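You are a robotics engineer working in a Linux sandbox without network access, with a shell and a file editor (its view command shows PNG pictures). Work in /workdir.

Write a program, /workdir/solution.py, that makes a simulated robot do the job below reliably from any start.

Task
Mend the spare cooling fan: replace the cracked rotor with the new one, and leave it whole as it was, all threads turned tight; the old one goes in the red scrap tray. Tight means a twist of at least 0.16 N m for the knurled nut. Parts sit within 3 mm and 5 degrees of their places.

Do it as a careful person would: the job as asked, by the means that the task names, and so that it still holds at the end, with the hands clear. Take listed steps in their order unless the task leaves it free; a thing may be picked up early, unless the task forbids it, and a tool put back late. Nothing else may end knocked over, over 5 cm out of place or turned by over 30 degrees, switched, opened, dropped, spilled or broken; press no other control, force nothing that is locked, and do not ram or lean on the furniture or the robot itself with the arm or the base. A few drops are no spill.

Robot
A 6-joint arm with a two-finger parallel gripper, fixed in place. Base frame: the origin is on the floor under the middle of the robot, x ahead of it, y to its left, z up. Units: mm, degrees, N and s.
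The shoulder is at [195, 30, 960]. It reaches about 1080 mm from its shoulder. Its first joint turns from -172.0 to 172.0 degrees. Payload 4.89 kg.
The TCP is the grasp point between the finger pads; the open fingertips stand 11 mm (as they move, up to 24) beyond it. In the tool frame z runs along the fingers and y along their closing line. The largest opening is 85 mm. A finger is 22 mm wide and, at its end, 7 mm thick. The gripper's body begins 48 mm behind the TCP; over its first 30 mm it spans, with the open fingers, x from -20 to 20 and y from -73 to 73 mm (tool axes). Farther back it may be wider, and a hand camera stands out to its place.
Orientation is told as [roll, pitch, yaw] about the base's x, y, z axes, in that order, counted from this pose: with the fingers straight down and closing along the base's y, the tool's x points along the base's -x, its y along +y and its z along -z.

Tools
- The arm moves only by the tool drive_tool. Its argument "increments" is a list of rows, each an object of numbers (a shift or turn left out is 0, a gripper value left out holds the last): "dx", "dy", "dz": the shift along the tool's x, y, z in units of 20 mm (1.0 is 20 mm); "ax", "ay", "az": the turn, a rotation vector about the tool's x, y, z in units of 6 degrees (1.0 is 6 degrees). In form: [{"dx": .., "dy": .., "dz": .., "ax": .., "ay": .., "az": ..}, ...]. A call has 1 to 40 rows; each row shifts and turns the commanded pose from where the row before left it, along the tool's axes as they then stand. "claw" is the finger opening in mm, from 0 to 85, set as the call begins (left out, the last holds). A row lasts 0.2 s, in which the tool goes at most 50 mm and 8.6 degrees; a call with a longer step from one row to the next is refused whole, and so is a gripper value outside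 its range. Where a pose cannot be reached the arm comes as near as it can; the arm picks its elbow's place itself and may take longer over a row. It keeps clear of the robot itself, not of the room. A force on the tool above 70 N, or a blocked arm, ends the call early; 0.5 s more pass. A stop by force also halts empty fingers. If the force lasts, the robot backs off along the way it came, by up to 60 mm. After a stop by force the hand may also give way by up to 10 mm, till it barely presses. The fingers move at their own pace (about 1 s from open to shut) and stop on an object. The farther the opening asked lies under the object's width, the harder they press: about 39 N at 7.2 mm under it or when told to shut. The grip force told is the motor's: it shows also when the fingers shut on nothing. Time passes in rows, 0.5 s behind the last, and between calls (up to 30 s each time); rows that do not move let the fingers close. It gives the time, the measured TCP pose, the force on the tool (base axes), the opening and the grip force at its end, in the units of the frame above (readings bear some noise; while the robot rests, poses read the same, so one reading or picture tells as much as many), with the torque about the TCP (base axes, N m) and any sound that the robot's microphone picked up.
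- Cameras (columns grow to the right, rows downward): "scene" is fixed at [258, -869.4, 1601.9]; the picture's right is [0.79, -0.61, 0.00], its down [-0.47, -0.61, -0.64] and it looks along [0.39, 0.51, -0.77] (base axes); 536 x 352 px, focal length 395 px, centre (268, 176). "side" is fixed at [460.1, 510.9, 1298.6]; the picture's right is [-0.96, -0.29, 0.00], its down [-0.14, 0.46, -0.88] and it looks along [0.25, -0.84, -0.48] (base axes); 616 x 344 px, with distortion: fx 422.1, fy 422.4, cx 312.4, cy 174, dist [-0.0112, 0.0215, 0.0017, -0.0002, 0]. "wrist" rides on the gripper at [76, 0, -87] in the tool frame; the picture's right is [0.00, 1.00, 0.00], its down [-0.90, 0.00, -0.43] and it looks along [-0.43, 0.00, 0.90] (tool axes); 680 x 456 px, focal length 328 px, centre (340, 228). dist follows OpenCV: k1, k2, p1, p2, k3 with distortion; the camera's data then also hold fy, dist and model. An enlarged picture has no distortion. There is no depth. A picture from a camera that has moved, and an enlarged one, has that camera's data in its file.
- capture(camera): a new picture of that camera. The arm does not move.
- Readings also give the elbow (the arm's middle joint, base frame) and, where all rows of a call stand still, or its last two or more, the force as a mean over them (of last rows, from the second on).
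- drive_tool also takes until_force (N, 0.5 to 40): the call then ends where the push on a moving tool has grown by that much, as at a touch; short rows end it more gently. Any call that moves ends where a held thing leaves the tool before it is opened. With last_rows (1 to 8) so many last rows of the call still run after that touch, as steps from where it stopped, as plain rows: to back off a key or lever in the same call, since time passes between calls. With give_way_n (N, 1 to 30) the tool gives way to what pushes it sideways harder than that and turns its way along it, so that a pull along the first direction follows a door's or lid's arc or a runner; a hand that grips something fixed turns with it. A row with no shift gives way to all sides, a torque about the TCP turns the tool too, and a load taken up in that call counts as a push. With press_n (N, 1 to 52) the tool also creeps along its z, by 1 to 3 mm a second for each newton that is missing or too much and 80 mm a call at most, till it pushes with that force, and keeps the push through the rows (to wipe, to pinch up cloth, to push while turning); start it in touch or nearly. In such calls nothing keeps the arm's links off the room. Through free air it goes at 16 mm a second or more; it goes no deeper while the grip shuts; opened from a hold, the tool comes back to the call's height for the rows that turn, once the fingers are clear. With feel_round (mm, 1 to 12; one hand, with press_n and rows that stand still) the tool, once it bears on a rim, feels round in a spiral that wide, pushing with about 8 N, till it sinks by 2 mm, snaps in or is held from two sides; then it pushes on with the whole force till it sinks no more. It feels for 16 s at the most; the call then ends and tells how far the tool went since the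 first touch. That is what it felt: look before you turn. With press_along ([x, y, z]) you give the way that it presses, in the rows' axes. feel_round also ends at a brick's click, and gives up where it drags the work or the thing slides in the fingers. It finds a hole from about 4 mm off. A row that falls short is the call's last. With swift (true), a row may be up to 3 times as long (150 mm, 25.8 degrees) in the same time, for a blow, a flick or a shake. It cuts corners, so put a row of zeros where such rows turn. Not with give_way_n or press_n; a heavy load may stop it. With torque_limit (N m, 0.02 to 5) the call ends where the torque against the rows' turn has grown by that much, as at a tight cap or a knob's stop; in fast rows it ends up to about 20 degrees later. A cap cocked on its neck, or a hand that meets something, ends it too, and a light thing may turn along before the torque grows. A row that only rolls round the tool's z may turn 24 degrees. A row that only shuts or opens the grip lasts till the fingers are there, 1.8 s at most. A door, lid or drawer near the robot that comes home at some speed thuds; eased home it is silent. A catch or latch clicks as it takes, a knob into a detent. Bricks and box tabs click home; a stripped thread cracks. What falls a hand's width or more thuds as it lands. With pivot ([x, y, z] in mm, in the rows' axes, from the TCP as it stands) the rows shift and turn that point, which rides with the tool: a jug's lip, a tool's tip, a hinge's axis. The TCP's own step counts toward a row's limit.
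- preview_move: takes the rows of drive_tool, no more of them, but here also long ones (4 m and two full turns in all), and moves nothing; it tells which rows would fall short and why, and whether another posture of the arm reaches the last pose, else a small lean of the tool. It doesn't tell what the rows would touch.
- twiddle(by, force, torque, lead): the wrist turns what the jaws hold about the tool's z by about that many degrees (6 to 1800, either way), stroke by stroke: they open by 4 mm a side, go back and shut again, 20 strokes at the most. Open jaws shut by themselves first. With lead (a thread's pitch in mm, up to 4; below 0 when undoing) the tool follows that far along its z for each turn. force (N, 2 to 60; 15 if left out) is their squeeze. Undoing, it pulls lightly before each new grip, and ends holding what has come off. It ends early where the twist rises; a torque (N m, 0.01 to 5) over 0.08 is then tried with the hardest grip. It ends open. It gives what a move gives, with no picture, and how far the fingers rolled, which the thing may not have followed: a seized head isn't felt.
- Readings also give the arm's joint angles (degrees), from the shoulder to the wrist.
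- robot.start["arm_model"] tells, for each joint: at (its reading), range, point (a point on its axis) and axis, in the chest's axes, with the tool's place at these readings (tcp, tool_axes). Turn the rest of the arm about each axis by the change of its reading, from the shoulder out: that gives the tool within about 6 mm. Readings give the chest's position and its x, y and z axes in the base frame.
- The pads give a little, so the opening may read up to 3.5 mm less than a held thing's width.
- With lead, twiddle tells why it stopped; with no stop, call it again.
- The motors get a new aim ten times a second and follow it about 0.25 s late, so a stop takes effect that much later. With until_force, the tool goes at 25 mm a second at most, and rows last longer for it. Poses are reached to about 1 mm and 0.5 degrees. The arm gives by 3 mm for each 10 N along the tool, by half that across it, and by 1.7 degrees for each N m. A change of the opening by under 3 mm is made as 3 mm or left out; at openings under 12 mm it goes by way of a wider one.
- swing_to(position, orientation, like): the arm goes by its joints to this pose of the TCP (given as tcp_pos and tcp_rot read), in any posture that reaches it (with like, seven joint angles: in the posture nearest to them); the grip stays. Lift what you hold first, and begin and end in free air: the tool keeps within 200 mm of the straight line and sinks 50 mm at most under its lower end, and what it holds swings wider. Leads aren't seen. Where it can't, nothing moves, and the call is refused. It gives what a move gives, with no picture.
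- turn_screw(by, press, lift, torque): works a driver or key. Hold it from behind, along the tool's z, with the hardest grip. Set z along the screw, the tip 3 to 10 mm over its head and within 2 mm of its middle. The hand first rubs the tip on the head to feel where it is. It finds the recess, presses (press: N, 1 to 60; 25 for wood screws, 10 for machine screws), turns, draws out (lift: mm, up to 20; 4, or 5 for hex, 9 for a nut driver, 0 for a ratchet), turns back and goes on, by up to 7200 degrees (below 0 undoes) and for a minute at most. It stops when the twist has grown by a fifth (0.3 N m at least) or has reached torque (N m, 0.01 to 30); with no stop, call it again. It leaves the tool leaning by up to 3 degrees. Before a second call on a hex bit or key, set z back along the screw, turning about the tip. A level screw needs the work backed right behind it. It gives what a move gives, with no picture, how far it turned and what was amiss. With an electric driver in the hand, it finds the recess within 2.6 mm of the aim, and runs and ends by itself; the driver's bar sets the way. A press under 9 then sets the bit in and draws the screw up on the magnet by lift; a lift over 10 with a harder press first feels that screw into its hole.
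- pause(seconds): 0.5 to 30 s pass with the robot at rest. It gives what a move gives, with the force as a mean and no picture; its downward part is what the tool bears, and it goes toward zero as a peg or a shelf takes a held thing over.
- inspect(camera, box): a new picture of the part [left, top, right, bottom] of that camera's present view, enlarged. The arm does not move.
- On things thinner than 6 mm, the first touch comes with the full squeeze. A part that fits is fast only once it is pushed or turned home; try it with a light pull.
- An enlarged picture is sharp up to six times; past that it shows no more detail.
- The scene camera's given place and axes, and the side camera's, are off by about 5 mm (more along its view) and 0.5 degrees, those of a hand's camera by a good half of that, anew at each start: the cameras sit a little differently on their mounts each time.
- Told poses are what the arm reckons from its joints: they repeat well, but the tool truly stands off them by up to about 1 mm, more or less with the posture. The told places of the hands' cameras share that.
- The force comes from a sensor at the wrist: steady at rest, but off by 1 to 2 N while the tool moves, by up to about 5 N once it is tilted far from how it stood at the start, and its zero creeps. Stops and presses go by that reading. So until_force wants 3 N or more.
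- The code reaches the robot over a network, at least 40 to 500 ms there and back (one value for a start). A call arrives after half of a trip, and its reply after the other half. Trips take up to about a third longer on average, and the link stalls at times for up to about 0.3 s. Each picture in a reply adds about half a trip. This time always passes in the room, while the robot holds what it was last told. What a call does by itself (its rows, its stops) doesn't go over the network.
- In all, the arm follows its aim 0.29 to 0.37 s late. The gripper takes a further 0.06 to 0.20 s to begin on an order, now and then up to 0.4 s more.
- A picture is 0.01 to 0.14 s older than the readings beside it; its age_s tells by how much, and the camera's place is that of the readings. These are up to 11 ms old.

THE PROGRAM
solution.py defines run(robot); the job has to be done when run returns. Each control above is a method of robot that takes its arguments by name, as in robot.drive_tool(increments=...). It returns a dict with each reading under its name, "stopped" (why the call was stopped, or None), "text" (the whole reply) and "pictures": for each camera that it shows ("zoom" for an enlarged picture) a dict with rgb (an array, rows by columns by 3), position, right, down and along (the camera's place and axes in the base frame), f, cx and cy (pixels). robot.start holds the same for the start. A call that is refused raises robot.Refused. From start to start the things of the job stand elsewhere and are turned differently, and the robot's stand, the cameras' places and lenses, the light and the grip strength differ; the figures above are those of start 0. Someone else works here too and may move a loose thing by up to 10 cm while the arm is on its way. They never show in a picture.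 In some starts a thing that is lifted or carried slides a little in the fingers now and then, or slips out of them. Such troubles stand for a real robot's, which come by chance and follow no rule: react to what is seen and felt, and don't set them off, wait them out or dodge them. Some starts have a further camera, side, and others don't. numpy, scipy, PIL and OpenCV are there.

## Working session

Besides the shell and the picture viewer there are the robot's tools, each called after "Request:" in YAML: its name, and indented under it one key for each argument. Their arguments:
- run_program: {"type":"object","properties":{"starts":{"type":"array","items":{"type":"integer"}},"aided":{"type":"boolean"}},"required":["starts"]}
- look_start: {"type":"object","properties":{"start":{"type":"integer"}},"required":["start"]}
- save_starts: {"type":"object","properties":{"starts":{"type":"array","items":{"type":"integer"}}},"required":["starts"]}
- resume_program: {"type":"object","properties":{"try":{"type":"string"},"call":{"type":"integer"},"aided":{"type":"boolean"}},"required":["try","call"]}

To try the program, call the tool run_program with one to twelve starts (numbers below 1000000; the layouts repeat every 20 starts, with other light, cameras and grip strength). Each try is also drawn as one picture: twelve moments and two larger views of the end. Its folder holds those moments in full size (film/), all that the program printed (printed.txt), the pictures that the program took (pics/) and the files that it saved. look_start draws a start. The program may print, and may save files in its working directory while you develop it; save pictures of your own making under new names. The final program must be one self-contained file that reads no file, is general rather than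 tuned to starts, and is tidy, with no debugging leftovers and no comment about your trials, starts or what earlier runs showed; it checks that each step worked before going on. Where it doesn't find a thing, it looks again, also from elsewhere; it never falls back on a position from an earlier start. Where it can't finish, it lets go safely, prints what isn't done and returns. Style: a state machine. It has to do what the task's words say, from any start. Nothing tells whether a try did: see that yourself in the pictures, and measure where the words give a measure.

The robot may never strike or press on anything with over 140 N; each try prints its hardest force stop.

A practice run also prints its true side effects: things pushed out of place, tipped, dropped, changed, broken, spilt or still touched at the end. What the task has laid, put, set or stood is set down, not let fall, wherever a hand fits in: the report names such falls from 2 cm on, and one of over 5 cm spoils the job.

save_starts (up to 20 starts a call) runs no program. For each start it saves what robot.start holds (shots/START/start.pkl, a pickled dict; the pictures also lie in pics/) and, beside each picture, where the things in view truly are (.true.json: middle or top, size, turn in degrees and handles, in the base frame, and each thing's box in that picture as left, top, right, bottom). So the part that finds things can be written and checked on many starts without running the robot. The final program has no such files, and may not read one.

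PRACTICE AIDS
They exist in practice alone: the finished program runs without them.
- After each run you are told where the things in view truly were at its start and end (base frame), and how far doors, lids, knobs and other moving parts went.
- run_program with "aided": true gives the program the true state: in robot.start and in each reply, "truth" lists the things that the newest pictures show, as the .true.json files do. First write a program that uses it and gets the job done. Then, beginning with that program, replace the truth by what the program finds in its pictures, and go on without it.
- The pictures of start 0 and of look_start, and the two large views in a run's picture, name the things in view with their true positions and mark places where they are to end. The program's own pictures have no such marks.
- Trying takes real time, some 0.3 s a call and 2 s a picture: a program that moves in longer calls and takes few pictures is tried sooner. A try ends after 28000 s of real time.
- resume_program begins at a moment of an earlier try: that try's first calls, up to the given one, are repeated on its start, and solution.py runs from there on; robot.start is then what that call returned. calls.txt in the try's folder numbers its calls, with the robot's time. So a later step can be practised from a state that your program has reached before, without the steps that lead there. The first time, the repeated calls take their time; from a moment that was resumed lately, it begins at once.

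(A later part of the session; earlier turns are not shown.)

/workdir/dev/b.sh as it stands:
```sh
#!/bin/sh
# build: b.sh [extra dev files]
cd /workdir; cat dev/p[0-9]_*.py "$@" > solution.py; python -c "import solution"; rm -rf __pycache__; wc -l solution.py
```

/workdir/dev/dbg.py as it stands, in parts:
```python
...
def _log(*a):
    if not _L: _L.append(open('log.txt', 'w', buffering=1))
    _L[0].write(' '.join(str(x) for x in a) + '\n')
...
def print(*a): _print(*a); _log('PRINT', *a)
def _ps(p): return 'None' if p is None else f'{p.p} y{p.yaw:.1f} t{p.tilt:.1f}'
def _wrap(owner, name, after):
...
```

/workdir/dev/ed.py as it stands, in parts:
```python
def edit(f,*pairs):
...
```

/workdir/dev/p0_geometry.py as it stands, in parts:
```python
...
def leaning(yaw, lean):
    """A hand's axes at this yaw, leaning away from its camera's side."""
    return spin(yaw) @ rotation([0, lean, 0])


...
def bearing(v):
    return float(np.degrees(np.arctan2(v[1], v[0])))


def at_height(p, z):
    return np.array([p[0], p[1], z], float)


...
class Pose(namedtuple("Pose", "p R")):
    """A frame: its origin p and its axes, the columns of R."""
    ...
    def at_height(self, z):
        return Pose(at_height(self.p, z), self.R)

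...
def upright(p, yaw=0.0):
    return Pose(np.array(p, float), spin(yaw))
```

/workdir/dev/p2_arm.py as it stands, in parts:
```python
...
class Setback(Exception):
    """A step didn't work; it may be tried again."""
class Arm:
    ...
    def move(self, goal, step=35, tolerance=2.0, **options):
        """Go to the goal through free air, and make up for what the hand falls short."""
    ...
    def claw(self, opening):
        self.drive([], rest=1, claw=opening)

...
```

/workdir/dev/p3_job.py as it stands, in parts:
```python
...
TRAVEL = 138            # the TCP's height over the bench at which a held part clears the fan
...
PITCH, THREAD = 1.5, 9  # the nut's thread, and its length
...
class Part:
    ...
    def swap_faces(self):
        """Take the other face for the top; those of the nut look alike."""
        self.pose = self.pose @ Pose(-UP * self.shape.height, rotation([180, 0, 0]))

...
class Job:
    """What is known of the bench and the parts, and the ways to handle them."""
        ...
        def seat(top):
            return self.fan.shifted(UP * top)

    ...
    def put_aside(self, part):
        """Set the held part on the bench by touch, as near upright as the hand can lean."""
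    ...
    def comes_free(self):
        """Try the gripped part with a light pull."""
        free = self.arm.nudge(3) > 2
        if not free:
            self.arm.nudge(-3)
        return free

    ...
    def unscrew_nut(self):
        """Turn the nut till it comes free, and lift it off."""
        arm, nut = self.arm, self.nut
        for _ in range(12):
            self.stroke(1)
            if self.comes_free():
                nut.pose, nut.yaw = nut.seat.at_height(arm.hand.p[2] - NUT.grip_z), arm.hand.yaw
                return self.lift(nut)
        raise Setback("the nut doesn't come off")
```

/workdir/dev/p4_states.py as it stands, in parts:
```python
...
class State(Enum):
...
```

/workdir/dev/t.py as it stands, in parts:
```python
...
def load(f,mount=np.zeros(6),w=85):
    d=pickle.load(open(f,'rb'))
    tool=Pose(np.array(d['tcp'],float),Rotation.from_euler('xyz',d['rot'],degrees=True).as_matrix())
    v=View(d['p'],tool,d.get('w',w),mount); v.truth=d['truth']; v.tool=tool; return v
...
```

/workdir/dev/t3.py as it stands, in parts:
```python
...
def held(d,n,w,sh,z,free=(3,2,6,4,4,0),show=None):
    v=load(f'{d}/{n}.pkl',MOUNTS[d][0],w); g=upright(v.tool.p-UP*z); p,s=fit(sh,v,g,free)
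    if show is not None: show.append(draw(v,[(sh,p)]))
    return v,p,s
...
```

```bash
cd /workdir && cat dev/p4_states.py; cat dev/dbg.py; cat dev/ed.py; cat dev/l.sh
```

```text
# ---------------------------------------------------------------- the states

class State(Enum):
    FIND_FAN = "find the fan"
    CALIBRATE = "measure the fan's place"
    SURVEY = "find the new rotor, the tray and room for the parts"
    PULL_CAPS = "pull the caps off"
    LIFT_GUARD = "lift the guard off"
    UNDO_NUT = "undo the nut"
    SCRAP_ROTOR = "put the cracked rotor in the scrap tray"
    FIT_ROTOR = "put the new rotor on"
    START_NUT = "start the nut on its thread"
    TIGHTEN_NUT = "tighten the nut"
    FIT_GUARD = "put the guard back"
    FIT_CAPS = "push the caps home"
    CHECK = "look the work over"
    RECOVER = "clear the hand"
    GIVE_UP = "let go safely"
    END = "end"


def locate_fan(job):
    arm = job.arm

    def sweep():
        yield View(job.robot.capture(camera="scene")["pictures"]["scene"])
        for heading in (-25, 10, -60, 45):
            arm.move(upright(arm.base + spin(heading) @ [420, 0, 150], heading), claw=85)
            yield arm.look()

    for view in sweep():
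        job.fan = find_fan(view, range(600, 900, 8))
        if job.fan:
            job.fan = find_fan(job.overlook(job.fan.p, 240, job.fan.yaw), job.bench + np.arange(-60, 60, 3))
        if job.fan:
            return State.CALIBRATE
    raise Setback("the fan is nowhere to be seen")


def measure_fan(job):
    """Calibrate the wrist camera on the caps, and get the height by touching the guard's knob."""
    arm = job.arm
    stations = ((0, 0, 200, 0), (0, 0, 190, 105), (-50, -100, 140, 50), (40, 0, 150, 0),
                (-50, 100, 140, -50), (0, 0, 190, -115))
    views = [job.overlook(job.fan.p + [x, y, 0], height, yaw) for x, y, height, yaw in stations]
    mount, fan, errors = calibrate(views, job.fan)
    if len(errors) < 18 or np.median(np.abs(errors)) > 0.4:
        raise Setback("the pictures of the caps don't agree")
    opening = 15
    touch = upright(fan.p + UP * (GUARD_TOP + tip_reach(opening)))
    job.travel(touch.shifted(UP * 18), claw=opening)
    if not arm.glide(touch.shifted(-UP * 15), 2, until_force=3.5):
        raise Setback("the guard's knob isn't felt")
    arm.nudge(-1)
    mount[2] = arm.hand.p[2] - touch.p[2]
    arm.mount, job.fan = mount, fan.shifted(UP * mount[2])
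    job.list_parts()
    return State.SURVEY


def survey(job):
    views = list(job.tour())
    tray = best(find_tray(view, job.bench) for view in views)
    rotor = best(job.spot_large(job.new_rotor, view) for view in views)
    if tray.score < SEEN:
        raise Setback("the scrap tray is nowhere to be seen")
    job.tray = tray.pose
    if rotor.score > SURE:
        job.new_rotor.pose = rotor.pose
    else:
        job.find(job.new_rotor)
    places = grid(upright(job.fan.p), MAP_HALF, MAP_CELL)
    under_its_way = np.linalg.norm(places - (job.new_rotor.pose.p + job.fan.p) / 2, axis=-1) < 120
    free = bare_bench(views, places) & ~under_its_way
    job.bench_room = np.float32(ndimage.distance_transform_edt(free, MAP_CELL))
    for part in (job.guard, job.nut, *job.caps):
        job.choose_spot(part)
    return State.PULL_CAPS


def pull_caps(job):
    for cap in job.caps:
        if not cap.parked():
            job.take(cap, cap.spot)
            job.park(cap)
    return State.LIFT_GUARD


def lift_guard(job):
    guard = job.guard
    if not guard.parked():
        job.take(guard, guard.spot)
        job.park(guard)
    return State.UNDO_NUT


def undo_nut(job):
    nut = job.nut
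    if nut.home:
        job.reach_for(nut, nut.seat)
        job.unscrew_nut()
    else:
        job.take(nut, nut.spot)
    job.park(nut)
    return State.SCRAP_ROTOR


def scrap_rotor(job):
    rotor = job.old_rotor
    job.tray = job.find_tray()
    target = job.tray.shifted(UP * ROTOR.height)
    job.take(rotor, target)
    if not job.set_down(rotor, target, TRAY_RIM + 12):
        raise Setback("the cracked rotor doesn't go down into the tray")
    job.let_go(rotor)
    return State.CHECK if job.guard.home else State.FIT_ROTOR


def fit_rotor(job):
    arm, rotor = job.arm, job.new_rotor
    job.take(rotor, rotor.seat)
    behind = arm.aim.p[0] - job.fan.p[0]
    if behind > 10:                         # come round by the near side, clear of the leaflet
        arm.move(arm.aim.shifted([-behind, 0, 0]))
    job.slide_on(rotor, rotor.seat, SPINDLE_TOP)
    job.leave_seated(rotor)
    return State.START_NUT


def start_nut(job):
    arm, nut = job.arm, job.nut
    job.take(nut, nut.seat)
    job.slide_on(nut, nut.seat.shifted(UP * (THREAD - 1)), SPINDLE_TOP)
    arm.nudge(-2)
    arm.roll(-STROKE, -PITCH * STROKE / 360, torque_limit=0.15)
    arm.nudge(arm.hand.p[2] - arm.aim.p[2])
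    if job.comes_free():
        print("The nut doesn't take its thread this way up.")
        arm.move(arm.aim.at_height(job.bench + TRAVEL), 5, until_force=30)
        job.put_aside(nut)
        nut.swap_faces()
        return State.START_NUT
    nut.home = True
    job.let_go(nut)
    return State.TIGHTEN_NUT


def tighten_nut(job):
    """Run the nut down till it bears; then, in a fresh grip, turn it on by its measured twist."""
    arm, nut = job.arm, job.nut
    job.reach_for(nut, nut.seat)
    if not any(job.stroke(-1, torque_limit=0.12) for _ in range(10)):
        raise Setback("the nut turns without coming to bear")
    if arm.hand.p[2] - NUT.grip_z > nut.seat.p[2] + 3:
        print("The nut jams on its way down; it is started anew.")
        job.unscrew_nut()
        job.park(nut)
        return State.START_NUT
    arm.claw(NUT.width + 12)
    arm.roll(arm.wrist, step=20, rest=3)
    unloaded = arm.twist
    job.close_on(nut)
    for _ in range(50):
        arm.roll(-1.5, rest=2)
        if arm.twist - unloaded > TIGHT:
            print(f"The nut is tightened to {arm.twist - unloaded:.2f} N m.")
            job.leave_seated(nut)
            return State.FIT_GUARD
    raise Setback("the nut doesn't get tight")


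def fit_guard(job):
    guard = job.guard
    job.take(guard, guard.seat)
    job.slide_on(guard, guard.seat, PIN_TOP)
    job.leave_seated(guard)
    return State.FIT_CAPS


def fit_caps(job):
    arm = job.arm
    for cap in job.caps:
        if cap.home:
            continue
        job.take(cap, cap.seat)
        unloaded, snaps = arm.push, arm.snaps
        job.slide_on(cap, cap.seat, PIN_TOP)
        for _ in range(6):
            arm.nudge(-2.5)
            if arm.push - unloaded > FIRM:
                break
        else:
            raise Setback("the cap doesn't bear a firm push")
        arm.nudge(arm.hand.p[2] - arm.aim.p[2])
        if arm.snaps == snaps and job.comes_free():
            raise Setback("the cap didn't snap on")
        job.leave_seated(cap)
    return State.CHECK


def check(job):
    job.tray = job.find_tray()
    rotor = job.old_rotor
    if not job.confirm(rotor, job.overlook(rotor.pose.p, 190)) or apart(rotor.pose.p, job.tray.p) > 40:
        return State.SCRAP_ROTOR
    view = job.overlook(job.fan.p, 210)
    for cap in job.caps:
        cap.home = job.confirm(cap, view) and cap.on_seat()
    if not all(cap.home for cap in job.caps):
        return State.FIT_CAPS
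    print("The fan is mended, and the cracked rotor lies in the scrap tray.")
    return State.END


def recover(job):
    """After a setback: note what was dropped, rise into free air and stand what is held aside."""
    arm, part = job.arm, job.held
    arm.drive([], rest=5)
    if part and not job.holds(part):
        job.held, part.pose = None, upright(at_height(arm.hand.p, job.bench + GUARD_TOP))
    if not job.held:
        arm.claw(min(arm.opening + 20, 85))
    if job.fan and arm.hand.p[2] < job.bench + TRAVEL - 5:
        arm.move(arm.aim.at_height(job.bench + TRAVEL), 5, until_force=30)
    if job.held:
        job.put_aside(part)
    elif part:
        job.find(part)
    return job.step


def give_up(job):
    arm, steps = job.arm, list(State)
    undone = steps[steps.index(job.step):steps.index(State.RECOVER)]
    print("Not done: " + "; ".join(step.value for step in undone) + ".")
    if job.held:
        arm.glide(arm.aim.at_height(job.bench), 4, until_force=3.5)
    arm.claw(min(arm.opening + 20, 85))
    if job.fan:
        arm.glide(arm.aim.at_height(job.bench + 200), 5, until_force=30)
    return State.END


HANDLERS = {State.FIND_FAN: locate_fan, State.CALIBRATE: measure_fan, State.SURVEY: survey,
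            State.PULL_CAPS: pull_caps, State.LIFT_GUARD: lift_guard, State.UNDO_NUT: undo_nut,
            State.SCRAP_ROTOR: scrap_rotor, State.FIT_ROTOR: fit_rotor, State.START_NUT: start_nut,
            State.TIGHTEN_NUT: tighten_nut, State.FIT_GUARD: fit_guard, State.FIT_CAPS: fit_caps,
            State.CHECK: check, State.RECOVER: recover, State.GIVE_UP: give_up}
TRIES = 6


def run(robot):
    job, state, visits = Job(robot), State.FIND_FAN, Counter()
    while state is not State.END:
        if state is not State.RECOVER:
            job.step = state
        visits[job.step, state] += 1
        if visits[job.step, state] > TRIES:
            state = State.GIVE_UP
        try:
            state = HANDLERS[state](job)
        except (Setback, robot.Refused) as trouble:
            print(f"Trying to {state.value}: {trouble}.")
            state = State.END if state is State.GIVE_UP else State.RECOVER


np.set_printoptions(precision=1, suppress=True, linewidth=200)
_L = []
def _log(*a):
    if not _L: _L.append(open('log.txt', 'w', buffering=1))
    _L[0].write(' '.join(str(x) for x in a) + '\n')
_print = print
def print(*a): _print(*a); _log('PRINT', *a)
def _ps(p): return 'None' if p is None else f'{p.p} y{p.yaw:.1f} t{p.tilt:.1f}'
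def _wrap(owner, name, after):
    g = isinstance(owner, dict); f = owner[name] if g else getattr(owner, name)
    def w(*a, **k):
        r = None
        try:
            r = f(*a, **k); return r
        finally: after(r, *a, **k)
    if g: owner[name] = w
    else: setattr(owner, name, w)
def _drv(r, s, wp, rest=0, **k):
    ex = [l[:110] for l in s.text.split('\n') if not l.startswith(('tcp_', 'moment:', 'grip_', 'joint', 'elbow', 'chest', 'mean force'))]
    _log(' drv', len(wp), k, _ps(s.hand), 'aim-', s.aim.p - s.hand.p, 'Mz', s.twist, 'w', s.opening, 'j6', s.wrist, *ex)
_wrap(Arm, 'drive', _drv)
_N = Counter()
def _pic(r, *a): _N['p'] += 1; _log(' pic', _N['p'], np.r_[a[0].hand.p, rotation_vector(a[0].hand.R), a[0].opening, a[0].mount].round(2).tolist())
_wrap(Arm, '_view', _pic)
for _n in ('fit_resting', 'fit_held', 'search', 'find_tray'):
    _wrap(globals(), _n, lambda r, *a, _n=_n, **k: r and _log('SEE', _n, _ps(r.pose), round(float(r.score), 2)))
_wrap(globals(), 'calibrate', lambda r, *a: r and _log('CAL', r[0].round(2).tolist(), _ps(r[1]), len(r[2]), round(r[2].std(), 2)))
_wrap(Job, 'measure_grip', lambda r, s, p: _log('GRIP', p.name, _ps(p.grip)))
_wrap(Job, 'choose_spot', lambda r, s, p: _log('SPOT', p.name, p.spot and p.spot.p - s.fan.p))
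for _s in list(HANDLERS): _wrap(HANDLERS, _s, lambda r, j, _s=_s: _log('STATE', _s.name, '->', r and r.name, _ps(j.fan)))
_wrap(Job, 'confirm', lambda r, s, p, *a: p is s.nut and p.home and _log('SEE nut', r, _ps(p.pose)))
def edit(f,*pairs):
    f='/workdir/dev/'+f; s=open(f).read()
    for p in pairs:
        if len(p)==2:
            assert s.count(p[0])==1,(s.count(p[0]),p[0]); s=s.replace(*p)
        else:
            a=s.index(p[0]); b=s.index(p[1],a) if p[1] else len(s); s=s[:a]+p[2]+s[b:]
    open(f,'w').write(s)
#!/bin/sh
# l.sh run 'pattern' before after
grep -m1 -B$3 -A$4 "$2" /workdir/runs/$1/log.txt | sed -E "s/ j6 [-0-9.]+ t: [0-9.]+//; s/stopped in row ([0-9]+): (.{28}).*/STOP \1 \2/; s/^( pic [0-9]+).*/\1/; s/'until_force'/uf/; s/force: /F/; s/  +/ /g" | cut -c1-170
```

```bash
cd /workdir && ls runs | tail -30; dev/l.sh 015_start62 'STATE FIT_ROTOR -> START_NUT' 0 110 | grep -v '^ pic' | tail -75
```

```text
014_start40
014_start41
014_start42
014_start43
014_start44
014_start45
014_start46
014_start47
014_start48
014_start49
014_start50
014_start51
015_start43
015_start52
015_start53
015_start54
015_start55
015_start56
015_start57
015_start58
015_start59
015_start62
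015_start65
015_start69
016_start56
017_start52
018_start52
019_start56
020_start56
021_start56
SEE fit_resting [ 385.8 -336.9 918.9] y-8.2 t82.5 0.17
 drv 7 {'claw': 85} [ 369.4 -333.9 930.2] y0.0 t0.0 aim- [-0.1 -0.2 0.4] Mz -0.02 w 85.1 F[0.5, -1.5, -0.6]
SEE search [ 488.5 -248.6 754.6] y0.0 t0.0 0.42
SEE search [ 376.3 -242.9 747. ] y-0.9 t22.5 0.42
 drv 6 {'claw': 85} [ 369.5 -333.9 1020.3] y-39.9 t0.1 aim- [-0.2 -0.2 0.3] Mz -0.02 w 85.1 F[0.0, -0.5, -0.5]
SEE search [ 564.7 -234.8 754.6] y0.0 t0.0 0.46
SEE search [ 355.9 -175. 770.3] y-1.0 t33.4 0.39
 drv 12 {'claw': 85} [ 558.3 -672.4 1070.5] y-0.2 t1.2 aim- [ 0.7 -0.6 0.1] Mz 0.0 w 85.1 F[0.4, -0.7, -0.4]
SEE search [ 918.5 -556.4 754.6] y0.0 t0.0 0.63
SEE search None 0.0
 drv 7 {'claw': 85} [ 323.3 -619. 1070.7] y-0.2 t0.1 aim- [ 0.7 -0.7 -0.1] Mz 0.0 w 85.1 F[0.2, -0.6, -0.6]
SEE search [ 454. -518.1 754.6] y0.0 t0.0 0.44
SEE search [ 497. -292.7 839.2] y0.3 t3.5 0.58
 drv 13 {'claw': 85} [ 388.4 -173.3 1070.5] y-0.2 t12.5 aim- [ 0.3 -0.6 0.1] Mz -0.03 w 85.1 F[0.6, -0.7, 0.7]
SEE search [ 234.1 -241.9 754.6] y0.0 t0.0 0.68
 drv 8 {'claw': 50} [ 234.3 -241. 878.1] y-0.1 t0.3 aim- [-0.2 -0.9 0.5] Mz 0.01 w 49.9 F[0.4, 0.0, -0.2]
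 drv 2 {'claw': 50} [ 234.8 -240.9 811.3] y-0.1 t0.1 aim- [-0.7 -1. 0.3] Mz 0.01 w 49.9 F[-0.1, -0.5, -0.9]
SEE fit_resting [ 233.7 -241.9 754.6] y0.0 t0.0 0.89
 drv 10 {uf: 8} [ 233.9 -241.1 766.5] y-0.1 t0.1 aim- [-0.2 -0.8 0.1] Mz 0.01 w 49.9 F[0.5, -0.5, -0.7]
 drv 1 {uf: 8} [ 233.9 -241.1 766.5] y-0.1 t0.1 aim- [-0.2 -0.8 0. ] Mz 0.0 w 49.9 F[0.6, -0.6, -0.5]
 drv 1 {uf: 8} [ 233.5 -241.8 766.4] y-0.1 t0.1 aim- [ 0.2 -0.1 0.1] Mz 0.0 w 49.9 F[0.3, -0.3, -0.1]
SEE fit_resting [ 233.4 -242. 754.6] y0.0 t0.0 0.93
 drv 0 {'claw': 14} [ 234.7 -242.5 766.5] y-0.1 t0.1 aim- [-1. 0.6 0. ] Mz 0.0 w 27.5 F[-0.5, -0.8, -0.7]
 drv 10 {uf: 30} [ 234.1 -241.7 814.2] y-0.1 t0.1 aim- [-0.4 -0.2 0.3] Mz -0.01 w 27.5 F[-0.2, -0.6, -1.9]
 drv 5 {} [ 233.2 -242.2 878.4] y-0.1 t0.1 aim- [0.5 0.3 0.1] Mz -0.01 w 27.5 F[0.4, -0.8, -1.2]
 drv 14 {} [ 604. -358.1 879.3] y109.6 t0.1 aim- [ 0.1 -0.2 -0.8] Mz 0.0 w 27.5 F[-0.1, -0.5, -1.3]
 drv 2 {} [ 604.1 -358. 840.6] y109.6 t0.1 aim- [ 0. -0.3 -1.1] Mz 0.01 w 27.5 F[0.5, -0.7, -0.8]
SEE fit_held [ 604.6 -358.8 828.8] y109.7 t0.2 0.88
GRIP nut [ -0.9 -0.1 -11.8] y0.1 t0.1
 drv 1 {} [ 603.9 -359.1 840.5] y109.6 t0.1 aim- [-0.3 0.3 -1.2] Mz 0.02 w 27.5 F[0.5, -0.5, -1.1]
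 drv 1 {} [ 603.9 -359.1 840.5] y109.6 t0.1 aim- [-0.3 0.2 -1.2] Mz 0.01 w 27.5 F[0.4, -0.8, -1.0]
 drv 1 {} [ 602.7 -358.5 839.2] y109.6 t0.7 aim- [ 0.9 -0.4 0.1] Mz 0.0 w 27.5 F[0.0, -0.8, -0.6]
 drv 7 {uf: 6} [ 603.4 -358.7 819.2] y109.6 t0.6 aim- [-0.4 0.1 0.1] Mz 0.02 w 27.5 F[0.1, -0.9, -0.3]
 drv 2 {} [ 603.6 -358.8 817. ] y109.6 t0.6 aim- [-0.6 0.2 0.3] Mz 0.01 w 27.5 F[0.4, -0.9, -0.5]
 drv 39 {'torque_limit': 0.15} [ 603.4 -359.3 815.6] y159.5 t0.5 aim- [-0.3 0.6 0.4] Mz 0.0 w 27.5 F[0.3, -0.8, -1.1]
 drv 1 {} [ 603.4 -359.3 815.6] y159.6 t0.5 aim- [-0.3 0.6 0. ] Mz 0.01 w 27.5 F[-0.3, -0.2, -1.2]
 drv 2 {} [ 603.3 -359.1 818.3] y159.6 t0.5 aim- [-0.2 0.4 0.3] Mz -0.01 w 27.5 F[-0.3, -0.8, -1.6]
STATE START_NUT -> None [ 604. -359.7 740.6] y0.2 t0.0
PRINT Trying to start the nut on its thread: the nut didn't take its thread.
 drv 0 {} [ 603.3 -359.1 818.3] y159.6 t0.5 aim- [-0.2 0.4 0.3] Mz -0.01 w 27.5 F[-0.5, -0.8, -1.7]
 drv 12 {uf: 30} [ 603. -358.2 878.2] y159.6 t0.5 aim- [ 0.1 -0.5 0.3] Mz -0.02 w 27.5 F[-0.2, -1.1, -0.9]
 drv 26 {} [ 395.3 -334. 878. ] y-0.3 t0.3 aim- [-0.3 -0.6 0.5] Mz 0.0 w 27.5 F[-0.3, -0.3, -1.3]
 drv 3 {} [ 395.5 -333.9 782.1] y-0.3 t0.3 aim- [-0.5 -0.7 0.2] Mz 0.01 w 27.5 F[-0.3, -0.9, -0.7]
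SEE fit_held [ 394.2 -333.5 767. ] y-0.2 t0.2 0.89
GRIP nut [ -1.3 0.4 -15.1] y0.1 t0.1
 drv 1 {} [ 395.4 -333.9 784.8] y-0.3 t0.3 aim- [-0. -1.2 0.9] Mz 0.0 w 27.5 F[-0.2, -0.6, -1.1]
 drv 1 {} [ 395.8 -334.9 785.6] y0.2 t0.3 aim- [-0.5 -0.2 0.1] Mz -0.01 w 27.5 F[0.2, -0.7, -1.4]
 drv 8 {uf: 3.5} [ 396. -335.3 769.9] y0.2 t0.2 aim- [-0.7 0.2 -0. ] Mz 0.0 w 27.5 F[0.0, -1.4, -0.2] STOP 8 the force on the tool change
 drv 0 {'claw': 50} [ 395.4 -334.8 769.8] y0.2 t0.2 aim- [-0.1 -0.3 0.1] Mz -0.01 w 49.9 F[-0.2, -1.2, -0.5]
 drv 4 {} [ 395.8 -334.4 814.8] y0.2 t0.2 aim- [-0.4 -0.7 0.1] Mz -0.03 w 49.9 F[0.9, -1.2, -0.9]
SEE fit_resting [ 395. -334.7 754.6] y0.3 t0.0 0.88
STATE RECOVER -> START_NUT [ 604. -359.7 740.6] y0.2 t0.0
 drv 1 {'claw': 50} [ 395.7 -334.7 812.1] y0.2 t0.2 aim- [-0.7 -0.1 -0.5] Mz 0.01 w 49.9 F[1.0, -1.3, -0.1]
SEE fit_resting [ 395.2 -334.9 754.6] y0.3 t0.0 0.89
 drv 10 {uf: 8} [ 395.9 -334.7 766.7] y0.2 t0.2 aim- [-0.7 -0.3 -0.1] Mz 0.01 w 49.9 F[0.4, -0.8, -0.2]
 drv 1 {uf: 8} [ 394.7 -334.2 766.7] y-0.3 t0.3 aim- [ 0.5 -0.7 -0.2] Mz 0.01 w 49.9 F[0.3, -0.6, -0.1]
 drv 1 {uf: 8} [ 395.4 -335.7 766.7] y0.2 t0.2 aim- [-0.2 0.8 -0.2] Mz 0.0 w 49.9 F[0.1, -0.7, -0.6]
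SEE fit_resting [ 395.4 -334.9 754.6] y0.3 t0.0 0.92
 drv 0 {'claw': 14} [ 395.4 -335.6 766.8] y0.2 t0.2 aim- [-0.1 0.2 -0.2] Mz 0.0 w 27.5 F[-0.1, -0.1, -0.3]
 drv 10 {uf: 30} [ 395.3 -335. 814.1] y0.2 t0.2 aim- [ 0. -0.4 0.5] Mz -0.01 w 27.5 F[0.1, -0.7, -1.1]
 drv 5 {} [ 395.2 -334.9 878.1] y0.2 t0.2 aim- [ 0.1 -0.5 0.4] Mz -0.01 w 27.5 F[0.1, -0.9, -1.6]
 drv 14 {} [ 604.5 -359.1 877.8] y109.2 t0.5 aim- [ 0.2 -0.3 0.7] Mz -0.01 w 27.5 F[-0.9, -0.7, -1.3]
 drv 2 {} [ 604.6 -359.3 839.7] y109.1 t0.4 aim- [ 0.1 -0.1 0.1] Mz 0.01 w 27.5 F[0.7, -0.7, -1.3]
SEE fit_held [ 605.1 -359.2 827.8] y109.2 t0.2 0.89
GRIP nut [ 0. -0.5 -11.9] y0.1 t0.2
 drv 1 {} [ 603.7 -359.6 839.4] y109.1 t0.5 aim- [-0.2 -0.2 0. ] Mz 0.01 w 27.5 F[0.7, -0.6, -1.3]
 drv 7 {uf: 6} [ 603.9 -359.8 819.2] y109.1 t0.5 aim- [-0.4 0. 0.2] Mz 0.01 w 27.5 F[0.1, -1.5, -0.5]
 drv 2 {} [ 603.8 -359.9 816.8] y109.1 t0.5 aim- [-0.3 0.1 0.6] Mz 0.01 w 27.5 F[0.1, -1.5, -0.8]
 drv 39 {'torque_limit': 0.15} [ 603.5 -359.8 816.1] y159.4 t0.5 aim- [ 0. -0. 0.] Mz -0.01 w 27.5 F[0.1, -0.5, -1.5]
 drv 1 {} [ 603.6 -359.9 815.9] y159.5 t0.4 aim- [-0.1 0.1 0.2] Mz -0.01 w 27.5 F[0.4, -0.7, -1.2]
 drv 2 {} [ 603.8 -359.8 818.8] y159.5 t0.4 aim- [-0.3 -0. 0.3] Mz 0.0 w 27.5 F[-0.2, -0.7, -1.2]
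STATE START_NUT -> None [ 604. -359.7 740.6] y0.2 t0.0
PRINT Trying to start the nut on its thread: the nut didn't take its thread.
 drv 0 {} [ 603.8 -359.8 818.8] y159.5 t0.4 aim- [-0.3 -0. 0.3] Mz -0.01 w 27.5 F[-0.3, -0.9, -1.2]
 drv 12 {uf: 30} [ 603.6 -359.7 878.4] y159.5 t0.4 aim- [-0.1 -0.1 0.1] Mz -0.01 w 27.5 F[-0.2, -0.9, -1.7]
```

```bash
cd /workdir && dev/l.sh 015_start57 'STATE FIT_ROTOR -> START_NUT' 0 30 | grep -v '^ pic'
```

```text
STATE FIT_ROTOR -> START_NUT [ 604.4 -260.5 739.8] y0.1 t0.0
 drv 1 {} [ 604.5 -260.1 877.3] y-0.1 t0.2 aim- [ 0.4 -0.1 0.5] Mz 0.02 w 58.4 F[-0.1, -0.4, -0.7]
 drv 7 {'claw': 50} [ 395. -240. 878.] y-0.1 t0.2 aim- [ 0.2 -0.7 -0.2] Mz 0.05 w 50.4 F[0.4, -0.7, -0.1]
 drv 2 {'claw': 50} [ 395.4 -240.2 811.3] y-0.1 t0.1 aim- [-0.2 -0.5 -0.5] Mz 0.05 w 50.4 F[0.6, -0.1, 0.2]
SEE fit_resting [ 395.2 -240.4 753.8] y-116.5 t0.0 0.91
 drv 10 {uf: 8} [ 395.2 -240. 766. ] y-0.1 t0.1 aim- [-0. -0.4 -0.2] Mz 0.06 w 50.4 F[0.2, 0.0, 1.2]
SEE fit_resting [ 395.2 -240.5 753.8] y-116.5 t0.0 0.89
 drv 0 {'claw': 14} [ 395.2 -240. 766. ] y-0.1 t0.1 aim- [-0. -0.4 -0.2] Mz 0.06 w 27.6 F[0.2, -0.2, 1.2]
 drv 10 {uf: 30} [ 394.9 -239.7 813.2] y-0.1 t0.1 aim- [ 0.3 -0.7 0.6] Mz 0.0 w 27.6 F[0.0, -1.0, -0.6]
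 drv 5 {} [ 394.9 -239.8 877.8] y-0.1 t0.1 aim- [ 0.3 -0.6 -0. ] Mz 0.02 w 27.6 F[-0.4, -0.3, -0.6]
 drv 15 {} [ 604.3 -260.6 877.6] y116.4 t0.2 aim- [-0.3 -0.1 0.2] Mz 0.04 w 27.6 F[-0.7, -0.2, -0.3]
 drv 2 {} [ 604.3 -260.7 838.7] y116.4 t0.2 aim- [-0.3 0. 0.3] Mz 0.06 w 27.6 F[0.0, 0.3, 0.8]
SEE fit_held [ 605.4 -261.6 827.1] y-0.0 t0.3 0.88
GRIP nut [ -1.3 -0.6 -11.6] y-116.4 t0.1
 drv 1 {} [ 603.3 -259.3 838.7] y116.4 t0.2 aim- [-0. -0.3 -0.3] Mz 0.07 w 27.6 F[-0.2, -0.5, 0.4]
 drv 7 {uf: 6} [ 603.9 -259.6 823.1] y116.4 t0.2 aim- [-0.6 0. -0. ] Mz 0.05 w 27.6 F[-0.2, -0.7, 1.9] STOP 7 the force on the tool change
 drv 2 {} [ 603.9 -259.6 823. ] y116.4 t0.2 aim- [-0.6 0. -1.9] Mz 0.05 w 27.6 F[-1.2, -0.1, 5.8]
 drv 39 {'torque_limit': 0.15} [ 603.8 -259.9 822. ] y166.7 t0.1 aim- [-0.5 0.3 -2.2] Mz 0.06 w 27.6 F[0.5, -2.3, 5.3]
 drv 2 {} [ 603.8 -259.9 822.1] y166.7 t0.1 aim- [-0.5 0.3 -0.1] Mz 0.07 w 27.6 F[1.7, -3.2, 1.2]
 drv 2 {} [ 603.8 -259.9 822.1] y166.7 t0.1 aim- [-0.5 0.3 2.9] Mz 0.06 w 27.6 F[3.1, -4.4, -6.1]
 drv 2 {} [ 603.8 -259.9 822.1] y166.7 t0.1 aim- [-0.5 0.3 -0.1] Mz 0.05 w 27.6 F[1.5, -3.3, 0.6]
 drv 0 {'claw': 50} [ 603.6 -259.7 821.9] y166.7 t0.1 aim- [-0.3 0.1 0.1] Mz 0.03 w 50.0 F[0.2, 0.0, 0.3]
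 drv 3 {} [ 603.3 -259.7 867.1] y166.7 t0.1 aim- [ 0.1 0.1 -0.1] Mz 0.04 w 50.0 F[-0.1, -0.6, 0.5]
SEE nut True [ 604.4 -260.5 809.5] y0.1 t0.0
STATE START_NUT -> TIGHTEN_NUT [ 604.4 -260.5 739.8] y0.1 t0.0
 drv 39 {'claw': 50} [ 604. -260.4 866.7] y116.7 t0.1 aim- [ 0.4 -0.1 -0.2] Mz 0.06 w 50.0 F[0.2, -0.7, 0.3]
```

```bash
cd /workdir/dev && python - <<'E'
from ed import edit
edit('p4_states.py',
('''    if job.comes_free():
        print("The nut doesn't take its thread this way up.")
        arm.move(arm.aim.at_height(job.bench + TRAVEL), 5, until_force=30)
        job.put_aside(nut)
        nut.swap_faces()
        return State.START_NUT
''','''    if (arm.hand @ nut.grip).p[2] < nut.seat.p[2] + THREAD / 2 or job.comes_free():
        job.reverse_nut()
        return State.START_NUT
'''),
('''        raise Setback("the nut turns without coming to bear")
''','''        job.unscrew_nut()
        job.reverse_nut()
        return State.START_NUT
'''))
edit('p3_job.py',
('''        raise Setback("the nut doesn't come off")
''','''        raise Setback("the nut doesn't come off")

    def reverse_nut(self):
        """Stand the held nut aside and note that it is upside down, which only its thread tells."""
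        print("The nut doesn't take its thread this way up.")
        self.arm.move(self.arm.aim.at_height(self.bench + TRAVEL), 5, until_force=30)
        self.put_aside(self.nut)
        self.nut.swap_faces()
'''))
edit('dbg.py',
("for _n in ('fit_resting', 'fit_held', 'search', 'find_tray'):","for _n in ('fit_resting', 'fit_held', 'search', 'find_tray', 'fit_tumbled'):"),
("_wrap(Job, 'confirm', lambda r, s, p, *a: p is s.nut and p.home and _log('SEE nut', r, _ps(p.pose)))",
"""_F = []
_wrap(globals(), 'fit', lambda r, *a, **k: r and _F.append(round(float(r.score), 2)))
_wrap(Job, 'confirm', lambda r, s, p, *a: p.shape.small and _log('SEE', p.name, r, _ps(p.pose), _F[-2:]))
_wrap(Job, 'turning_spot', lambda r, s, p: _log('TURN', r))
_wrap(Job, 'find', lambda r, s, p: _log('FOUND', p.name, _ps(p.pose), 'mid', p.middle))"""))
E
python - <<'E'
import pickle,glob,json
for i in range(20):
    s=pickle.load(open(f'/workdir/shots/{i}/start.pkl','rb'))
    print(i,s['tcp_pos'],s['arm_model']['point'][0], s['chest position'])
f=sorted(glob.glob('/workdir/shots/0/pics/*.true.json'))[0]
print(open(f).read()[:2500])
E
cat e10.py | head -70
```

```text
0 [309.7, -506.9, 1040.0] [60.0, 0.0, 0.0] [0.1, -0.1, 960.1]
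1 [560.0, 25.2, 1047.7] [60.0, 0.0, 0.0] [0.1, -0.2, 960.0]
2 [366.2, -427.6, 1046.9] [60.0, 0.0, 0.0] [0.1, -0.0, 960.1]
3 [602.8, -17.7, 1112.2] [60.0, 0.0, 0.0] [0.0, -0.0, 959.9]
4 [422.1, -358.8, 1012.8] [60.0, 0.0, 0.0] [-0.1, 0.2, 960.1]
5 [299.5, -547.3, 1009.3] [60.0, 0.0, 0.0] [0.2, -0.1, 959.8]
6 [348.5, -401.8, 1066.0] [60.0, 0.0, 0.0] [-0.0, -0.1, 960.0]
7 [445.0, -181.1, 1112.4] [60.0, 0.0, 0.0] [-0.0, -0.2, 960.0]
8 [631.7, 10.0, 1044.4] [60.0, 0.0, 0.0] [-0.2, 0.1, 959.9]
9 [265.5, -385.7, 1022.6] [60.0, 0.0, 0.0] [-0.1, -0.0, 960.2]
10 [602.5, 140.6, 1064.8] [60.0, 0.0, 0.0] [-0.2, -0.1, 960.0]
11 [427.7, -68.1, 1052.1] [60.0, 0.0, 0.0] [0.1, 0.0, 960.0]
12 [460.4, -414.7, 1113.5] [60.0, 0.0, 0.0] [0.0, 0.0, 960.0]
13 [427.5, -174.5, 1107.3] [60.0, 0.0, 0.0] [-0.1, 0.2, 960.1]
14 [556.2, 68.5, 1055.5] [60.0, 0.0, 0.0] [-0.0, -0.0, 959.9]
15 [381.7, -456.8, 1012.8] [60.0, 0.0, 0.0] [-0.1, -0.1, 960.1]
16 [556.9, 59.0, 1106.3] [60.0, 0.0, 0.0] [0.0, 0.0, 960.1]
17 [583.1, 43.6, 1043.6] [60.0, 0.0, 0.0] [0.1, 0.1, 959.8]
18 [547.9, -306.0, 1077.4] [60.0, 0.0, 0.0] [-0.1, -0.1, 960.1]
19 [386.9, -324.6, 1109.4] [60.0, 0.0, 0.0] [-0.0, 0.1, 960.0]
{"time_s": 0.0, "things": [{"name": "new rotor", "centre": [666.0, -43.0, 757.0], "size": [210.0, 212.0, 34.0], "yaw": -70.0, "tilt": 0, "foot_top_z": [740.0, 774.0], "handles": [[666.0, -43.0, 767.0]], "box": [175, 102, 244, 152]}, {"name": "wire guard", "centre": [770.0, -310.0, 808.0], "size": [250.0, 256.0, 37.0], "yaw": -90.0, "tilt": 0, "foot_top_z": [790.0, 827.0], "handles": [[754.0, -310.0, 820.0]], "box": [240, 120, 328, 195]}, {"name": "knurled nut", "centre": [754.0, -310.0, 795.0], "size": [30.0, 30.0, 14.0], "yaw": -90.0, "tilt": 0, "foot_top_z": [788.0, 802.0]}, {"name": "retaining cap", "centre": [888.0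, -310.0, 809.0], "size": [22.0, 22.0, 29.0], "yaw": -90.0, "tilt": 0, "foot_top_z": [794.0, 823.0], "box": [320, 122, 328, 133]}, {"name": "retaining cap", "centre": [687.0, -194.0, 809.0], "size": [22.0, 22.0, 29.0], "yaw": -90.0, "tilt": 0, "foot_top_z": [794.0, 823.0], "box": [238, 130, 246, 142]}, {"name": "retaining cap", "centre": [687.0, -426.0, 809.0], "size": [22.0, 22.0, 29.0], "yaw": -90.0, "tilt": 0, "foot_top_z": [794.0, 823.0], "box": [292, 181, 301, 193]}, {"name": "cracked rotor", "centre": [754.0, -310.0, 771.0], "size": [210.0, 212.0, 34.0], "yaw": -90.0, "tilt": 0, "foot_top_z": [754.0, 788.0], "handles": [[754.0, -310.0, 781.0]], "box": [249, 132, 324, 186]}, {"name": "red scrap tray", "top": [754.0, -630.0, 744.0], "size": [252.0, 252.0], "yaw": -90.0}]}
def run(robot):
    a=Arm(robot)
    a.move(upright([550,-300,930]))
    def ok(goal):
        s=a.aim.inverse()@goal; v=np.r_[TOOL_AXES@s.p/20,TOOL_AXES@rotation_vector(s.R)/6]
        return 'every row' in robot.preview_move(increments=[dict(zip(("dx","dy","dz","ax","ay","az"),map(float,v)))])['text']
    for b in (-70,-30,20):
        print(b,[(out,''.join('Y' if ok(Pose(at_height(a.base+spin(b)[:,0]*(out+d),z),spin(b)@rotation([0,lean,0]))) else '-' for lean,d,z in ((55,0,763),(55,40,880),(-30,0,765),(-30,-25,880)))) for out in (380,420,460,500,560,600,640,680)])
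```

```bash
cd /workdir/dev && cat > mkinj.py <<'E'
"""mkinj.py '{layout: [(part, STATE, fraction, lean), ...]}' -> dev/inj.py"""
import pickle,sys
starts=[pickle.load(open(f'/workdir/shots/{i}/start.pkl','rb'))['tcp_pos'] for i in range(20)]
open('/workdir/dev/inj.py','w').write('''
_STARTS = np.array(%s)
_PLAN = %s
_run, _travel, _todo, _truth = run, Job.travel, [], []
def _inj(s, goal, **k):
    for t in _todo:
        if s.held and (s.held.name, s.step.name) == t[:2]:
            _todo.remove(t); a = s.arm
            p = a.aim.p + t[2] * (at_height(goal.p, a.aim.p[2]) - a.aim.p)
            _log('INJECT', t, p)
            a.move(Pose(p, leaning(bearing(p - a.base), t[3]) if t[3] else a.aim.R), tolerance=30)
            a.claw(s.held.shape.width + 10); a.claw(s.held.shape.width - 16)
            a.move(upright(p, a.aim.yaw), tolerance=30)
            raise Setback('test drop')
    return _travel(s, goal, **k)
Job.travel = _inj
class _R:
    def __init__(s, r): s.r = r
    def __getattr__(s, n):
        f = getattr(s.r, n)
        if n not in ('capture', 'inspect'): return f
        def g(**k):
            r = f(**k); _truth[:] = r.get('truth') or []; return r
        return g
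def _tr(r, s, p, *a):
    c = [t for t in _truth if p.name in t['name']]
    if c:
        t = min(c, key=lambda t: np.linalg.norm(t['centre'] - p.middle))
        if a == ('find',) or np.linalg.norm(t['centre'] - p.middle) > (20 if p.name == 'guard' else 2.5) or abs(t['tilt'] - p.pose.tilt) > 5:
            _log('TRUE', p.name, t['centre'], 'tilt', t['tilt'], 'err', p.middle - t['centre'])
_wrap(Job, 'find', lambda r, s, p: _tr(r, s, p, 'find'))
_wrap(Job, 'confirm', lambda r, s, p, *a: _tr(r, s, p))
def run(robot):
    i = np.linalg.norm(_STARTS - robot.start['tcp_pos'], axis=1).argmin()
    _todo[:] = _PLAN.get(i, []); print('layout', i, _todo)
    _run(_R(robot))
''' % (starts, sys.argv[1]))
E
python mkinj.py '{1:[("nut","UNDO_NUT",0.9,50)], 2:[("cap","PULL_CAPS",0.9,50)], 3:[("nut","UNDO_NUT",0.3,0)], 4:[("cap","PULL_CAPS",0.3,20)], 5:[("nut","START_NUT",0.9,0)], 6:[("cap","FIT_CAPS",0.2,0)]}' && ./b.sh dev/dbg.py dev/inj.py
```

```text
1465 solution.py
```

Request:
run_program:
  starts: [1,2,3,4,5,6]
  aided: true

```text
start 1: the program ran to its end; ended at 668 s after 286 calls; force stops 0; side effects: fn nut on the floor; picture: runs/022_start1/film.png
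truly, at the start (base frame, mm): new rotor middle [562.0, 48.0, 757.0], turned -117.0 degrees; wire guard middle [670.0, -310.0, 808.0], turned -90.0 degrees; knurled nut middle [654.0, -310.0, 795.0], turned -90.0 degrees; retaining cap middle [788.0, -310.0, 809.0], turned -90.0 degrees; retaining cap middle [587.0, -194.0, 809.0], turned -90.0 degrees; retaining cap middle [587.0, -426.0, 809.0], turned -90.0 degrees; cracked rotor middle [654.0, -310.0, 771.0], turned -90.0 degrees; red scrap tray top [654.0, -630.0, 744.0], turned -90.0 degrees
truly, at the end (base frame, mm): new rotor middle [562.0, 48.0, 757.0], turned -117.0 degrees; wire guard middle [395.0, -465.0, 758.0], turned -90.0 degrees; retaining cap middle [429.0, -200.0, 754.0], turned -91.0 degrees; retaining cap middle [365.0, -250.0, 754.0], turned -31.0 degrees; retaining cap middle [419.0, -115.0, 754.0], turned -150.0 degrees; cracked rotor middle [654.0, -310.0, 771.0], turned -90.0 degrees; red scrap tray top [654.0, -630.0, 744.0], turned -90.0 degrees; leaflet middle [931.0, -269.0, 873.0], turned -85.0 degrees
layout 1 [('nut', 'UNDO_NUT', 0.9, 50)]
Trying to undo the nut: test drop.
Trying to clear the hand: the nut is nowhere to be seen.
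Trying to undo the nut: the nut is nowhere to be seen.
Trying to undo the nut: the nut is nowhere to be seen.
Trying to undo the nut: the nut is nowhere to be seen.
Trying to undo the nut: the nut is nowhere to be seen.
Trying to undo the nut: the nut is nowhere to be seen.
Not done: undo the nut; put the cracked rotor in the scrap tray; put the new rotor on; start the nut on its thread; tighten the nut; put the guard back; push the caps home; look the work over.

start 2: the program ran to its end; ended at 821 s after 419 calls; force stops 0; side effects: none; picture: runs/022_start2/film.png
truly, at the start (base frame, mm): new rotor middle [516.0, -62.0, 757.0], turned -132.0 degrees; wire guard middle [620.0, -360.0, 808.0], turned -90.0 degrees; knurled nut middle [604.0, -360.0, 795.0], turned -90.0 degrees; retaining cap middle [738.0, -360.0, 809.0], turned -90.0 degrees; retaining cap middle [537.0, -244.0, 809.0], turned -90.0 degrees; retaining cap middle [537.0, -476.0, 809.0], turned -90.0 degrees; cracked rotor middle [604.0, -360.0, 771.0], turned -90.0 degrees; red scrap tray top [604.0, -680.0, 744.0], turned -90.0 degrees
truly, at the end (base frame, mm): new rotor middle [604.0, -360.0, 771.0], turned -132.0 degrees; wire guard middle [620.0, -360.0, 808.0], turned -90.0 degrees; retaining cap middle [738.0, -360.0, 809.0], turned -9.0 degrees; retaining cap middle [537.0, -244.0, 809.0], turned -90.0 degrees; retaining cap middle [537.0, -476.0, 809.0], turned -90.0 degrees; cracked rotor middle [602.0, -680.0, 761.0], turned -90.0 degrees; red scrap tray top [604.0, -680.0, 744.0], turned -90.0 degrees; leaflet middle [892.0, -440.0, 873.0], turned -90.0 degrees; red scrap tray middle [604.0, -680.0, 755.0], turned -90.0 degrees
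layout 2 [('cap', 'PULL_CAPS', 0.9, 50)]
Trying to pull the caps off: test drop.
The nut is tightened to 0.39 N m.
The fan is mended, and the cracked rotor lies in the scrap tray.

start 3: the program ran to its end; ended at 857 s after 424 calls; force stops 0; side effects: none; picture: runs/022_start3/film.png
truly, at the start (base frame, mm): new rotor middle [569.0, 149.0, 757.0], turned -148.0 degrees; wire guard middle [620.0, -160.0, 808.0], turned -90.0 degrees; retaining cap middle [738.0, -160.0, 809.0], turned -90.0 degrees; retaining cap middle [537.0, -44.0, 809.0], turned -90.0 degrees; retaining cap middle [537.0, -276.0, 809.0], turned -90.0 degrees; cracked rotor middle [604.0, -160.0, 771.0], turned -90.0 degrees; red scrap tray top [604.0, -480.0, 744.0], turned -90.0 degrees; leaflet middle [877.0, -136.0, 873.0], turned -88.0 degrees
truly, at the end (base frame, mm): new rotor middle [605.0, -160.0, 771.0], turned -148.0 degrees; wire guard middle [620.0, -160.0, 808.0], turned -90.0 degrees; retaining cap middle [738.0, -160.0, 809.0], turned -91.0 degrees; retaining cap middle [537.0, -44.0, 809.0], turned -89.0 degrees; retaining cap middle [537.0, -276.0, 809.0], turned -90.0 degrees; cracked rotor middle [601.0, -481.0, 761.0], turned -91.0 degrees; red scrap tray top [604.0, -480.0, 744.0], turned -90.0 degrees; leaflet middle [877.0, -136.0, 873.0], turned -88.0 degrees; red scrap tray middle [604.0, -480.0, 755.0], turned -90.0 degrees
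layout 3 [('nut', 'UNDO_NUT', 0.3, 0)]
Trying to undo the nut: test drop.
Trying to undo the nut: the arm was stopped on its way.
The nut is tightened to 0.30 N m.
The fan is mended, and the cracked rotor lies in the scrap tray.

start 4: the program ran to its end; ended at 785 s after 385 calls; force stops 0; side effects: none; picture: runs/022_start4/film.png
truly, at the start (base frame, mm): new rotor middle [728.0, 83.0, 757.0], turned -154.0 degrees; wire guard middle [720.0, -260.0, 808.0], turned -90.0 degrees; knurled nut middle [704.0, -260.0, 795.0], turned -90.0 degrees; retaining cap middle [838.0, -260.0, 809.0], turned -90.0 degrees; retaining cap middle [637.0, -144.0, 809.0], turned -90.0 degrees; retaining cap middle [637.0, -376.0, 809.0], turned -90.0 degrees; cracked rotor middle [704.0, -260.0, 771.0], turned -90.0 degrees; red scrap tray top [704.0, -580.0, 744.0], turned -90.0 degrees; red scrap tray middle [704.0, -580.0, 755.0], turned -90.0 degrees
truly, at the end (base frame, mm): new rotor middle [705.0, -260.0, 771.0], turned -157.0 degrees; wire guard middle [720.0, -260.0, 808.0], turned -90.0 degrees; retaining cap middle [838.0, -260.0, 809.0], turned -54.0 degrees; retaining cap middle [637.0, -144.0, 809.0], turned -90.0 degrees; retaining cap middle [637.0, -376.0, 809.0], turned -90.0 degrees; cracked rotor middle [703.0, -579.0, 761.0], turned -90.0 degrees; red scrap tray top [704.0, -580.0, 744.0], turned -90.0 degrees; leaflet middle [987.0, -256.0, 873.0], turned -88.0 degrees; red scrap tray middle [704.0, -580.0, 755.0], turned -90.0 degrees
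layout 4 [('cap', 'PULL_CAPS', 0.3, 20)]
Trying to pull the caps off: test drop.
The nut is tightened to 0.47 N m.
The fan is mended, and the cracked rotor lies in the scrap tray.

start 5: the program ran to its end; ended at 1431 s after 472 calls; force stops 0; side effects: none; picture: runs/022_start5/film.png
truly, at the start (base frame, mm): new rotor middle [582.0, -30.0, 757.0], turned 85.0 degrees; wire guard middle [770.0, -310.0, 808.0], turned -90.0 degrees; retaining cap middle [888.0, -310.0, 809.0], turned -90.0 degrees; retaining cap middle [687.0, -194.0, 809.0], turned -90.0 degrees; retaining cap middle [687.0, -426.0, 809.0], turned -90.0 degrees; cracked rotor middle [754.0, -310.0, 771.0], turned -90.0 degrees; red scrap tray top [754.0, -630.0, 744.0], turned -90.0 degrees
truly, at the end (base frame, mm): new rotor middle [754.0, -310.0, 771.0], turned 86.0 degrees; wire guard middle [491.0, -465.0, 758.0], turned -90.0 degrees; knurled nut middle [668.0, -362.0, 770.0], turned -8.0 degrees; retaining cap middle [479.0, -195.0, 754.0], turned -90.0 degrees; retaining cap middle [425.0, -265.0, 754.0], turned -30.0 degrees; retaining cap middle [749.0, 75.0, 754.0], turned -150.0 degrees; cracked rotor middle [752.0, -632.0, 761.0], turned -90.0 degrees; red scrap tray top [754.0, -630.0, 744.0], turned -90.0 degrees
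layout 5 [('nut', 'START_NUT', 0.9, 0)]
Trying to start the nut on its thread: test drop.
Trying to start the nut on its thread: the fingers couldn't be set round the nut.
Trying to start the nut on its thread: the fingers couldn't be set round the nut.
Trying to start the nut on its thread: the nut is nowhere to be seen.
Trying to start the nut on its thread: the nut is nowhere to be seen.
Trying to start the nut on its thread: a pose is out of reach.
Not done: start the nut on its thread; tighten the nut; put the guard back; push the caps home; look the work over.

start 6: the program ran to its end; ended at 810 s after 430 calls; force stops 0; side effects: none; picture: runs/022_start6/film.png
truly, at the start (base frame, mm): new rotor middle [604.0, 138.0, 757.0], turned 138.0 degrees; wire guard middle [670.0, -210.0, 808.0], turned -90.0 degrees; knurled nut middle [654.0, -210.0, 795.0], turned -90.0 degrees; retaining cap middle [788.0, -210.0, 809.0], turned -90.0 degrees; retaining cap middle [587.0, -94.0, 809.0], turned -90.0 degrees; retaining cap middle [587.0, -326.0, 809.0], turned -90.0 degrees; cracked rotor middle [654.0, -210.0, 771.0], turned -90.0 degrees; red scrap tray top [654.0, -530.0, 744.0], turned -90.0 degrees
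truly, at the end (base frame, mm): new rotor middle [654.0, -210.0, 771.0], turned 139.0 degrees; wire guard middle [670.0, -210.0, 808.0], turned -90.0 degrees; retaining cap middle [788.0, -210.0, 809.0], turned 93.0 degrees; retaining cap middle [587.0, -94.0, 809.0], turned -90.0 degrees; retaining cap middle [587.0, -326.0, 809.0], turned -120.0 degrees; cracked rotor middle [653.0, -531.0, 761.0], turned -90.0 degrees; red scrap tray top [654.0, -530.0, 744.0], turned -90.0 degrees; leaflet middle [923.0, -215.0, 873.0], turned -90.0 degrees; red scrap tray middle [654.0, -530.0, 755.0], turned -90.0 degrees
layout 6 [('cap', 'FIT_CAPS', 0.2, 0)]
The nut is tightened to 0.37 N m.
Trying to push the caps home: test drop.
The fan is mended, and the cracked rotor lies in the scrap tray.
```

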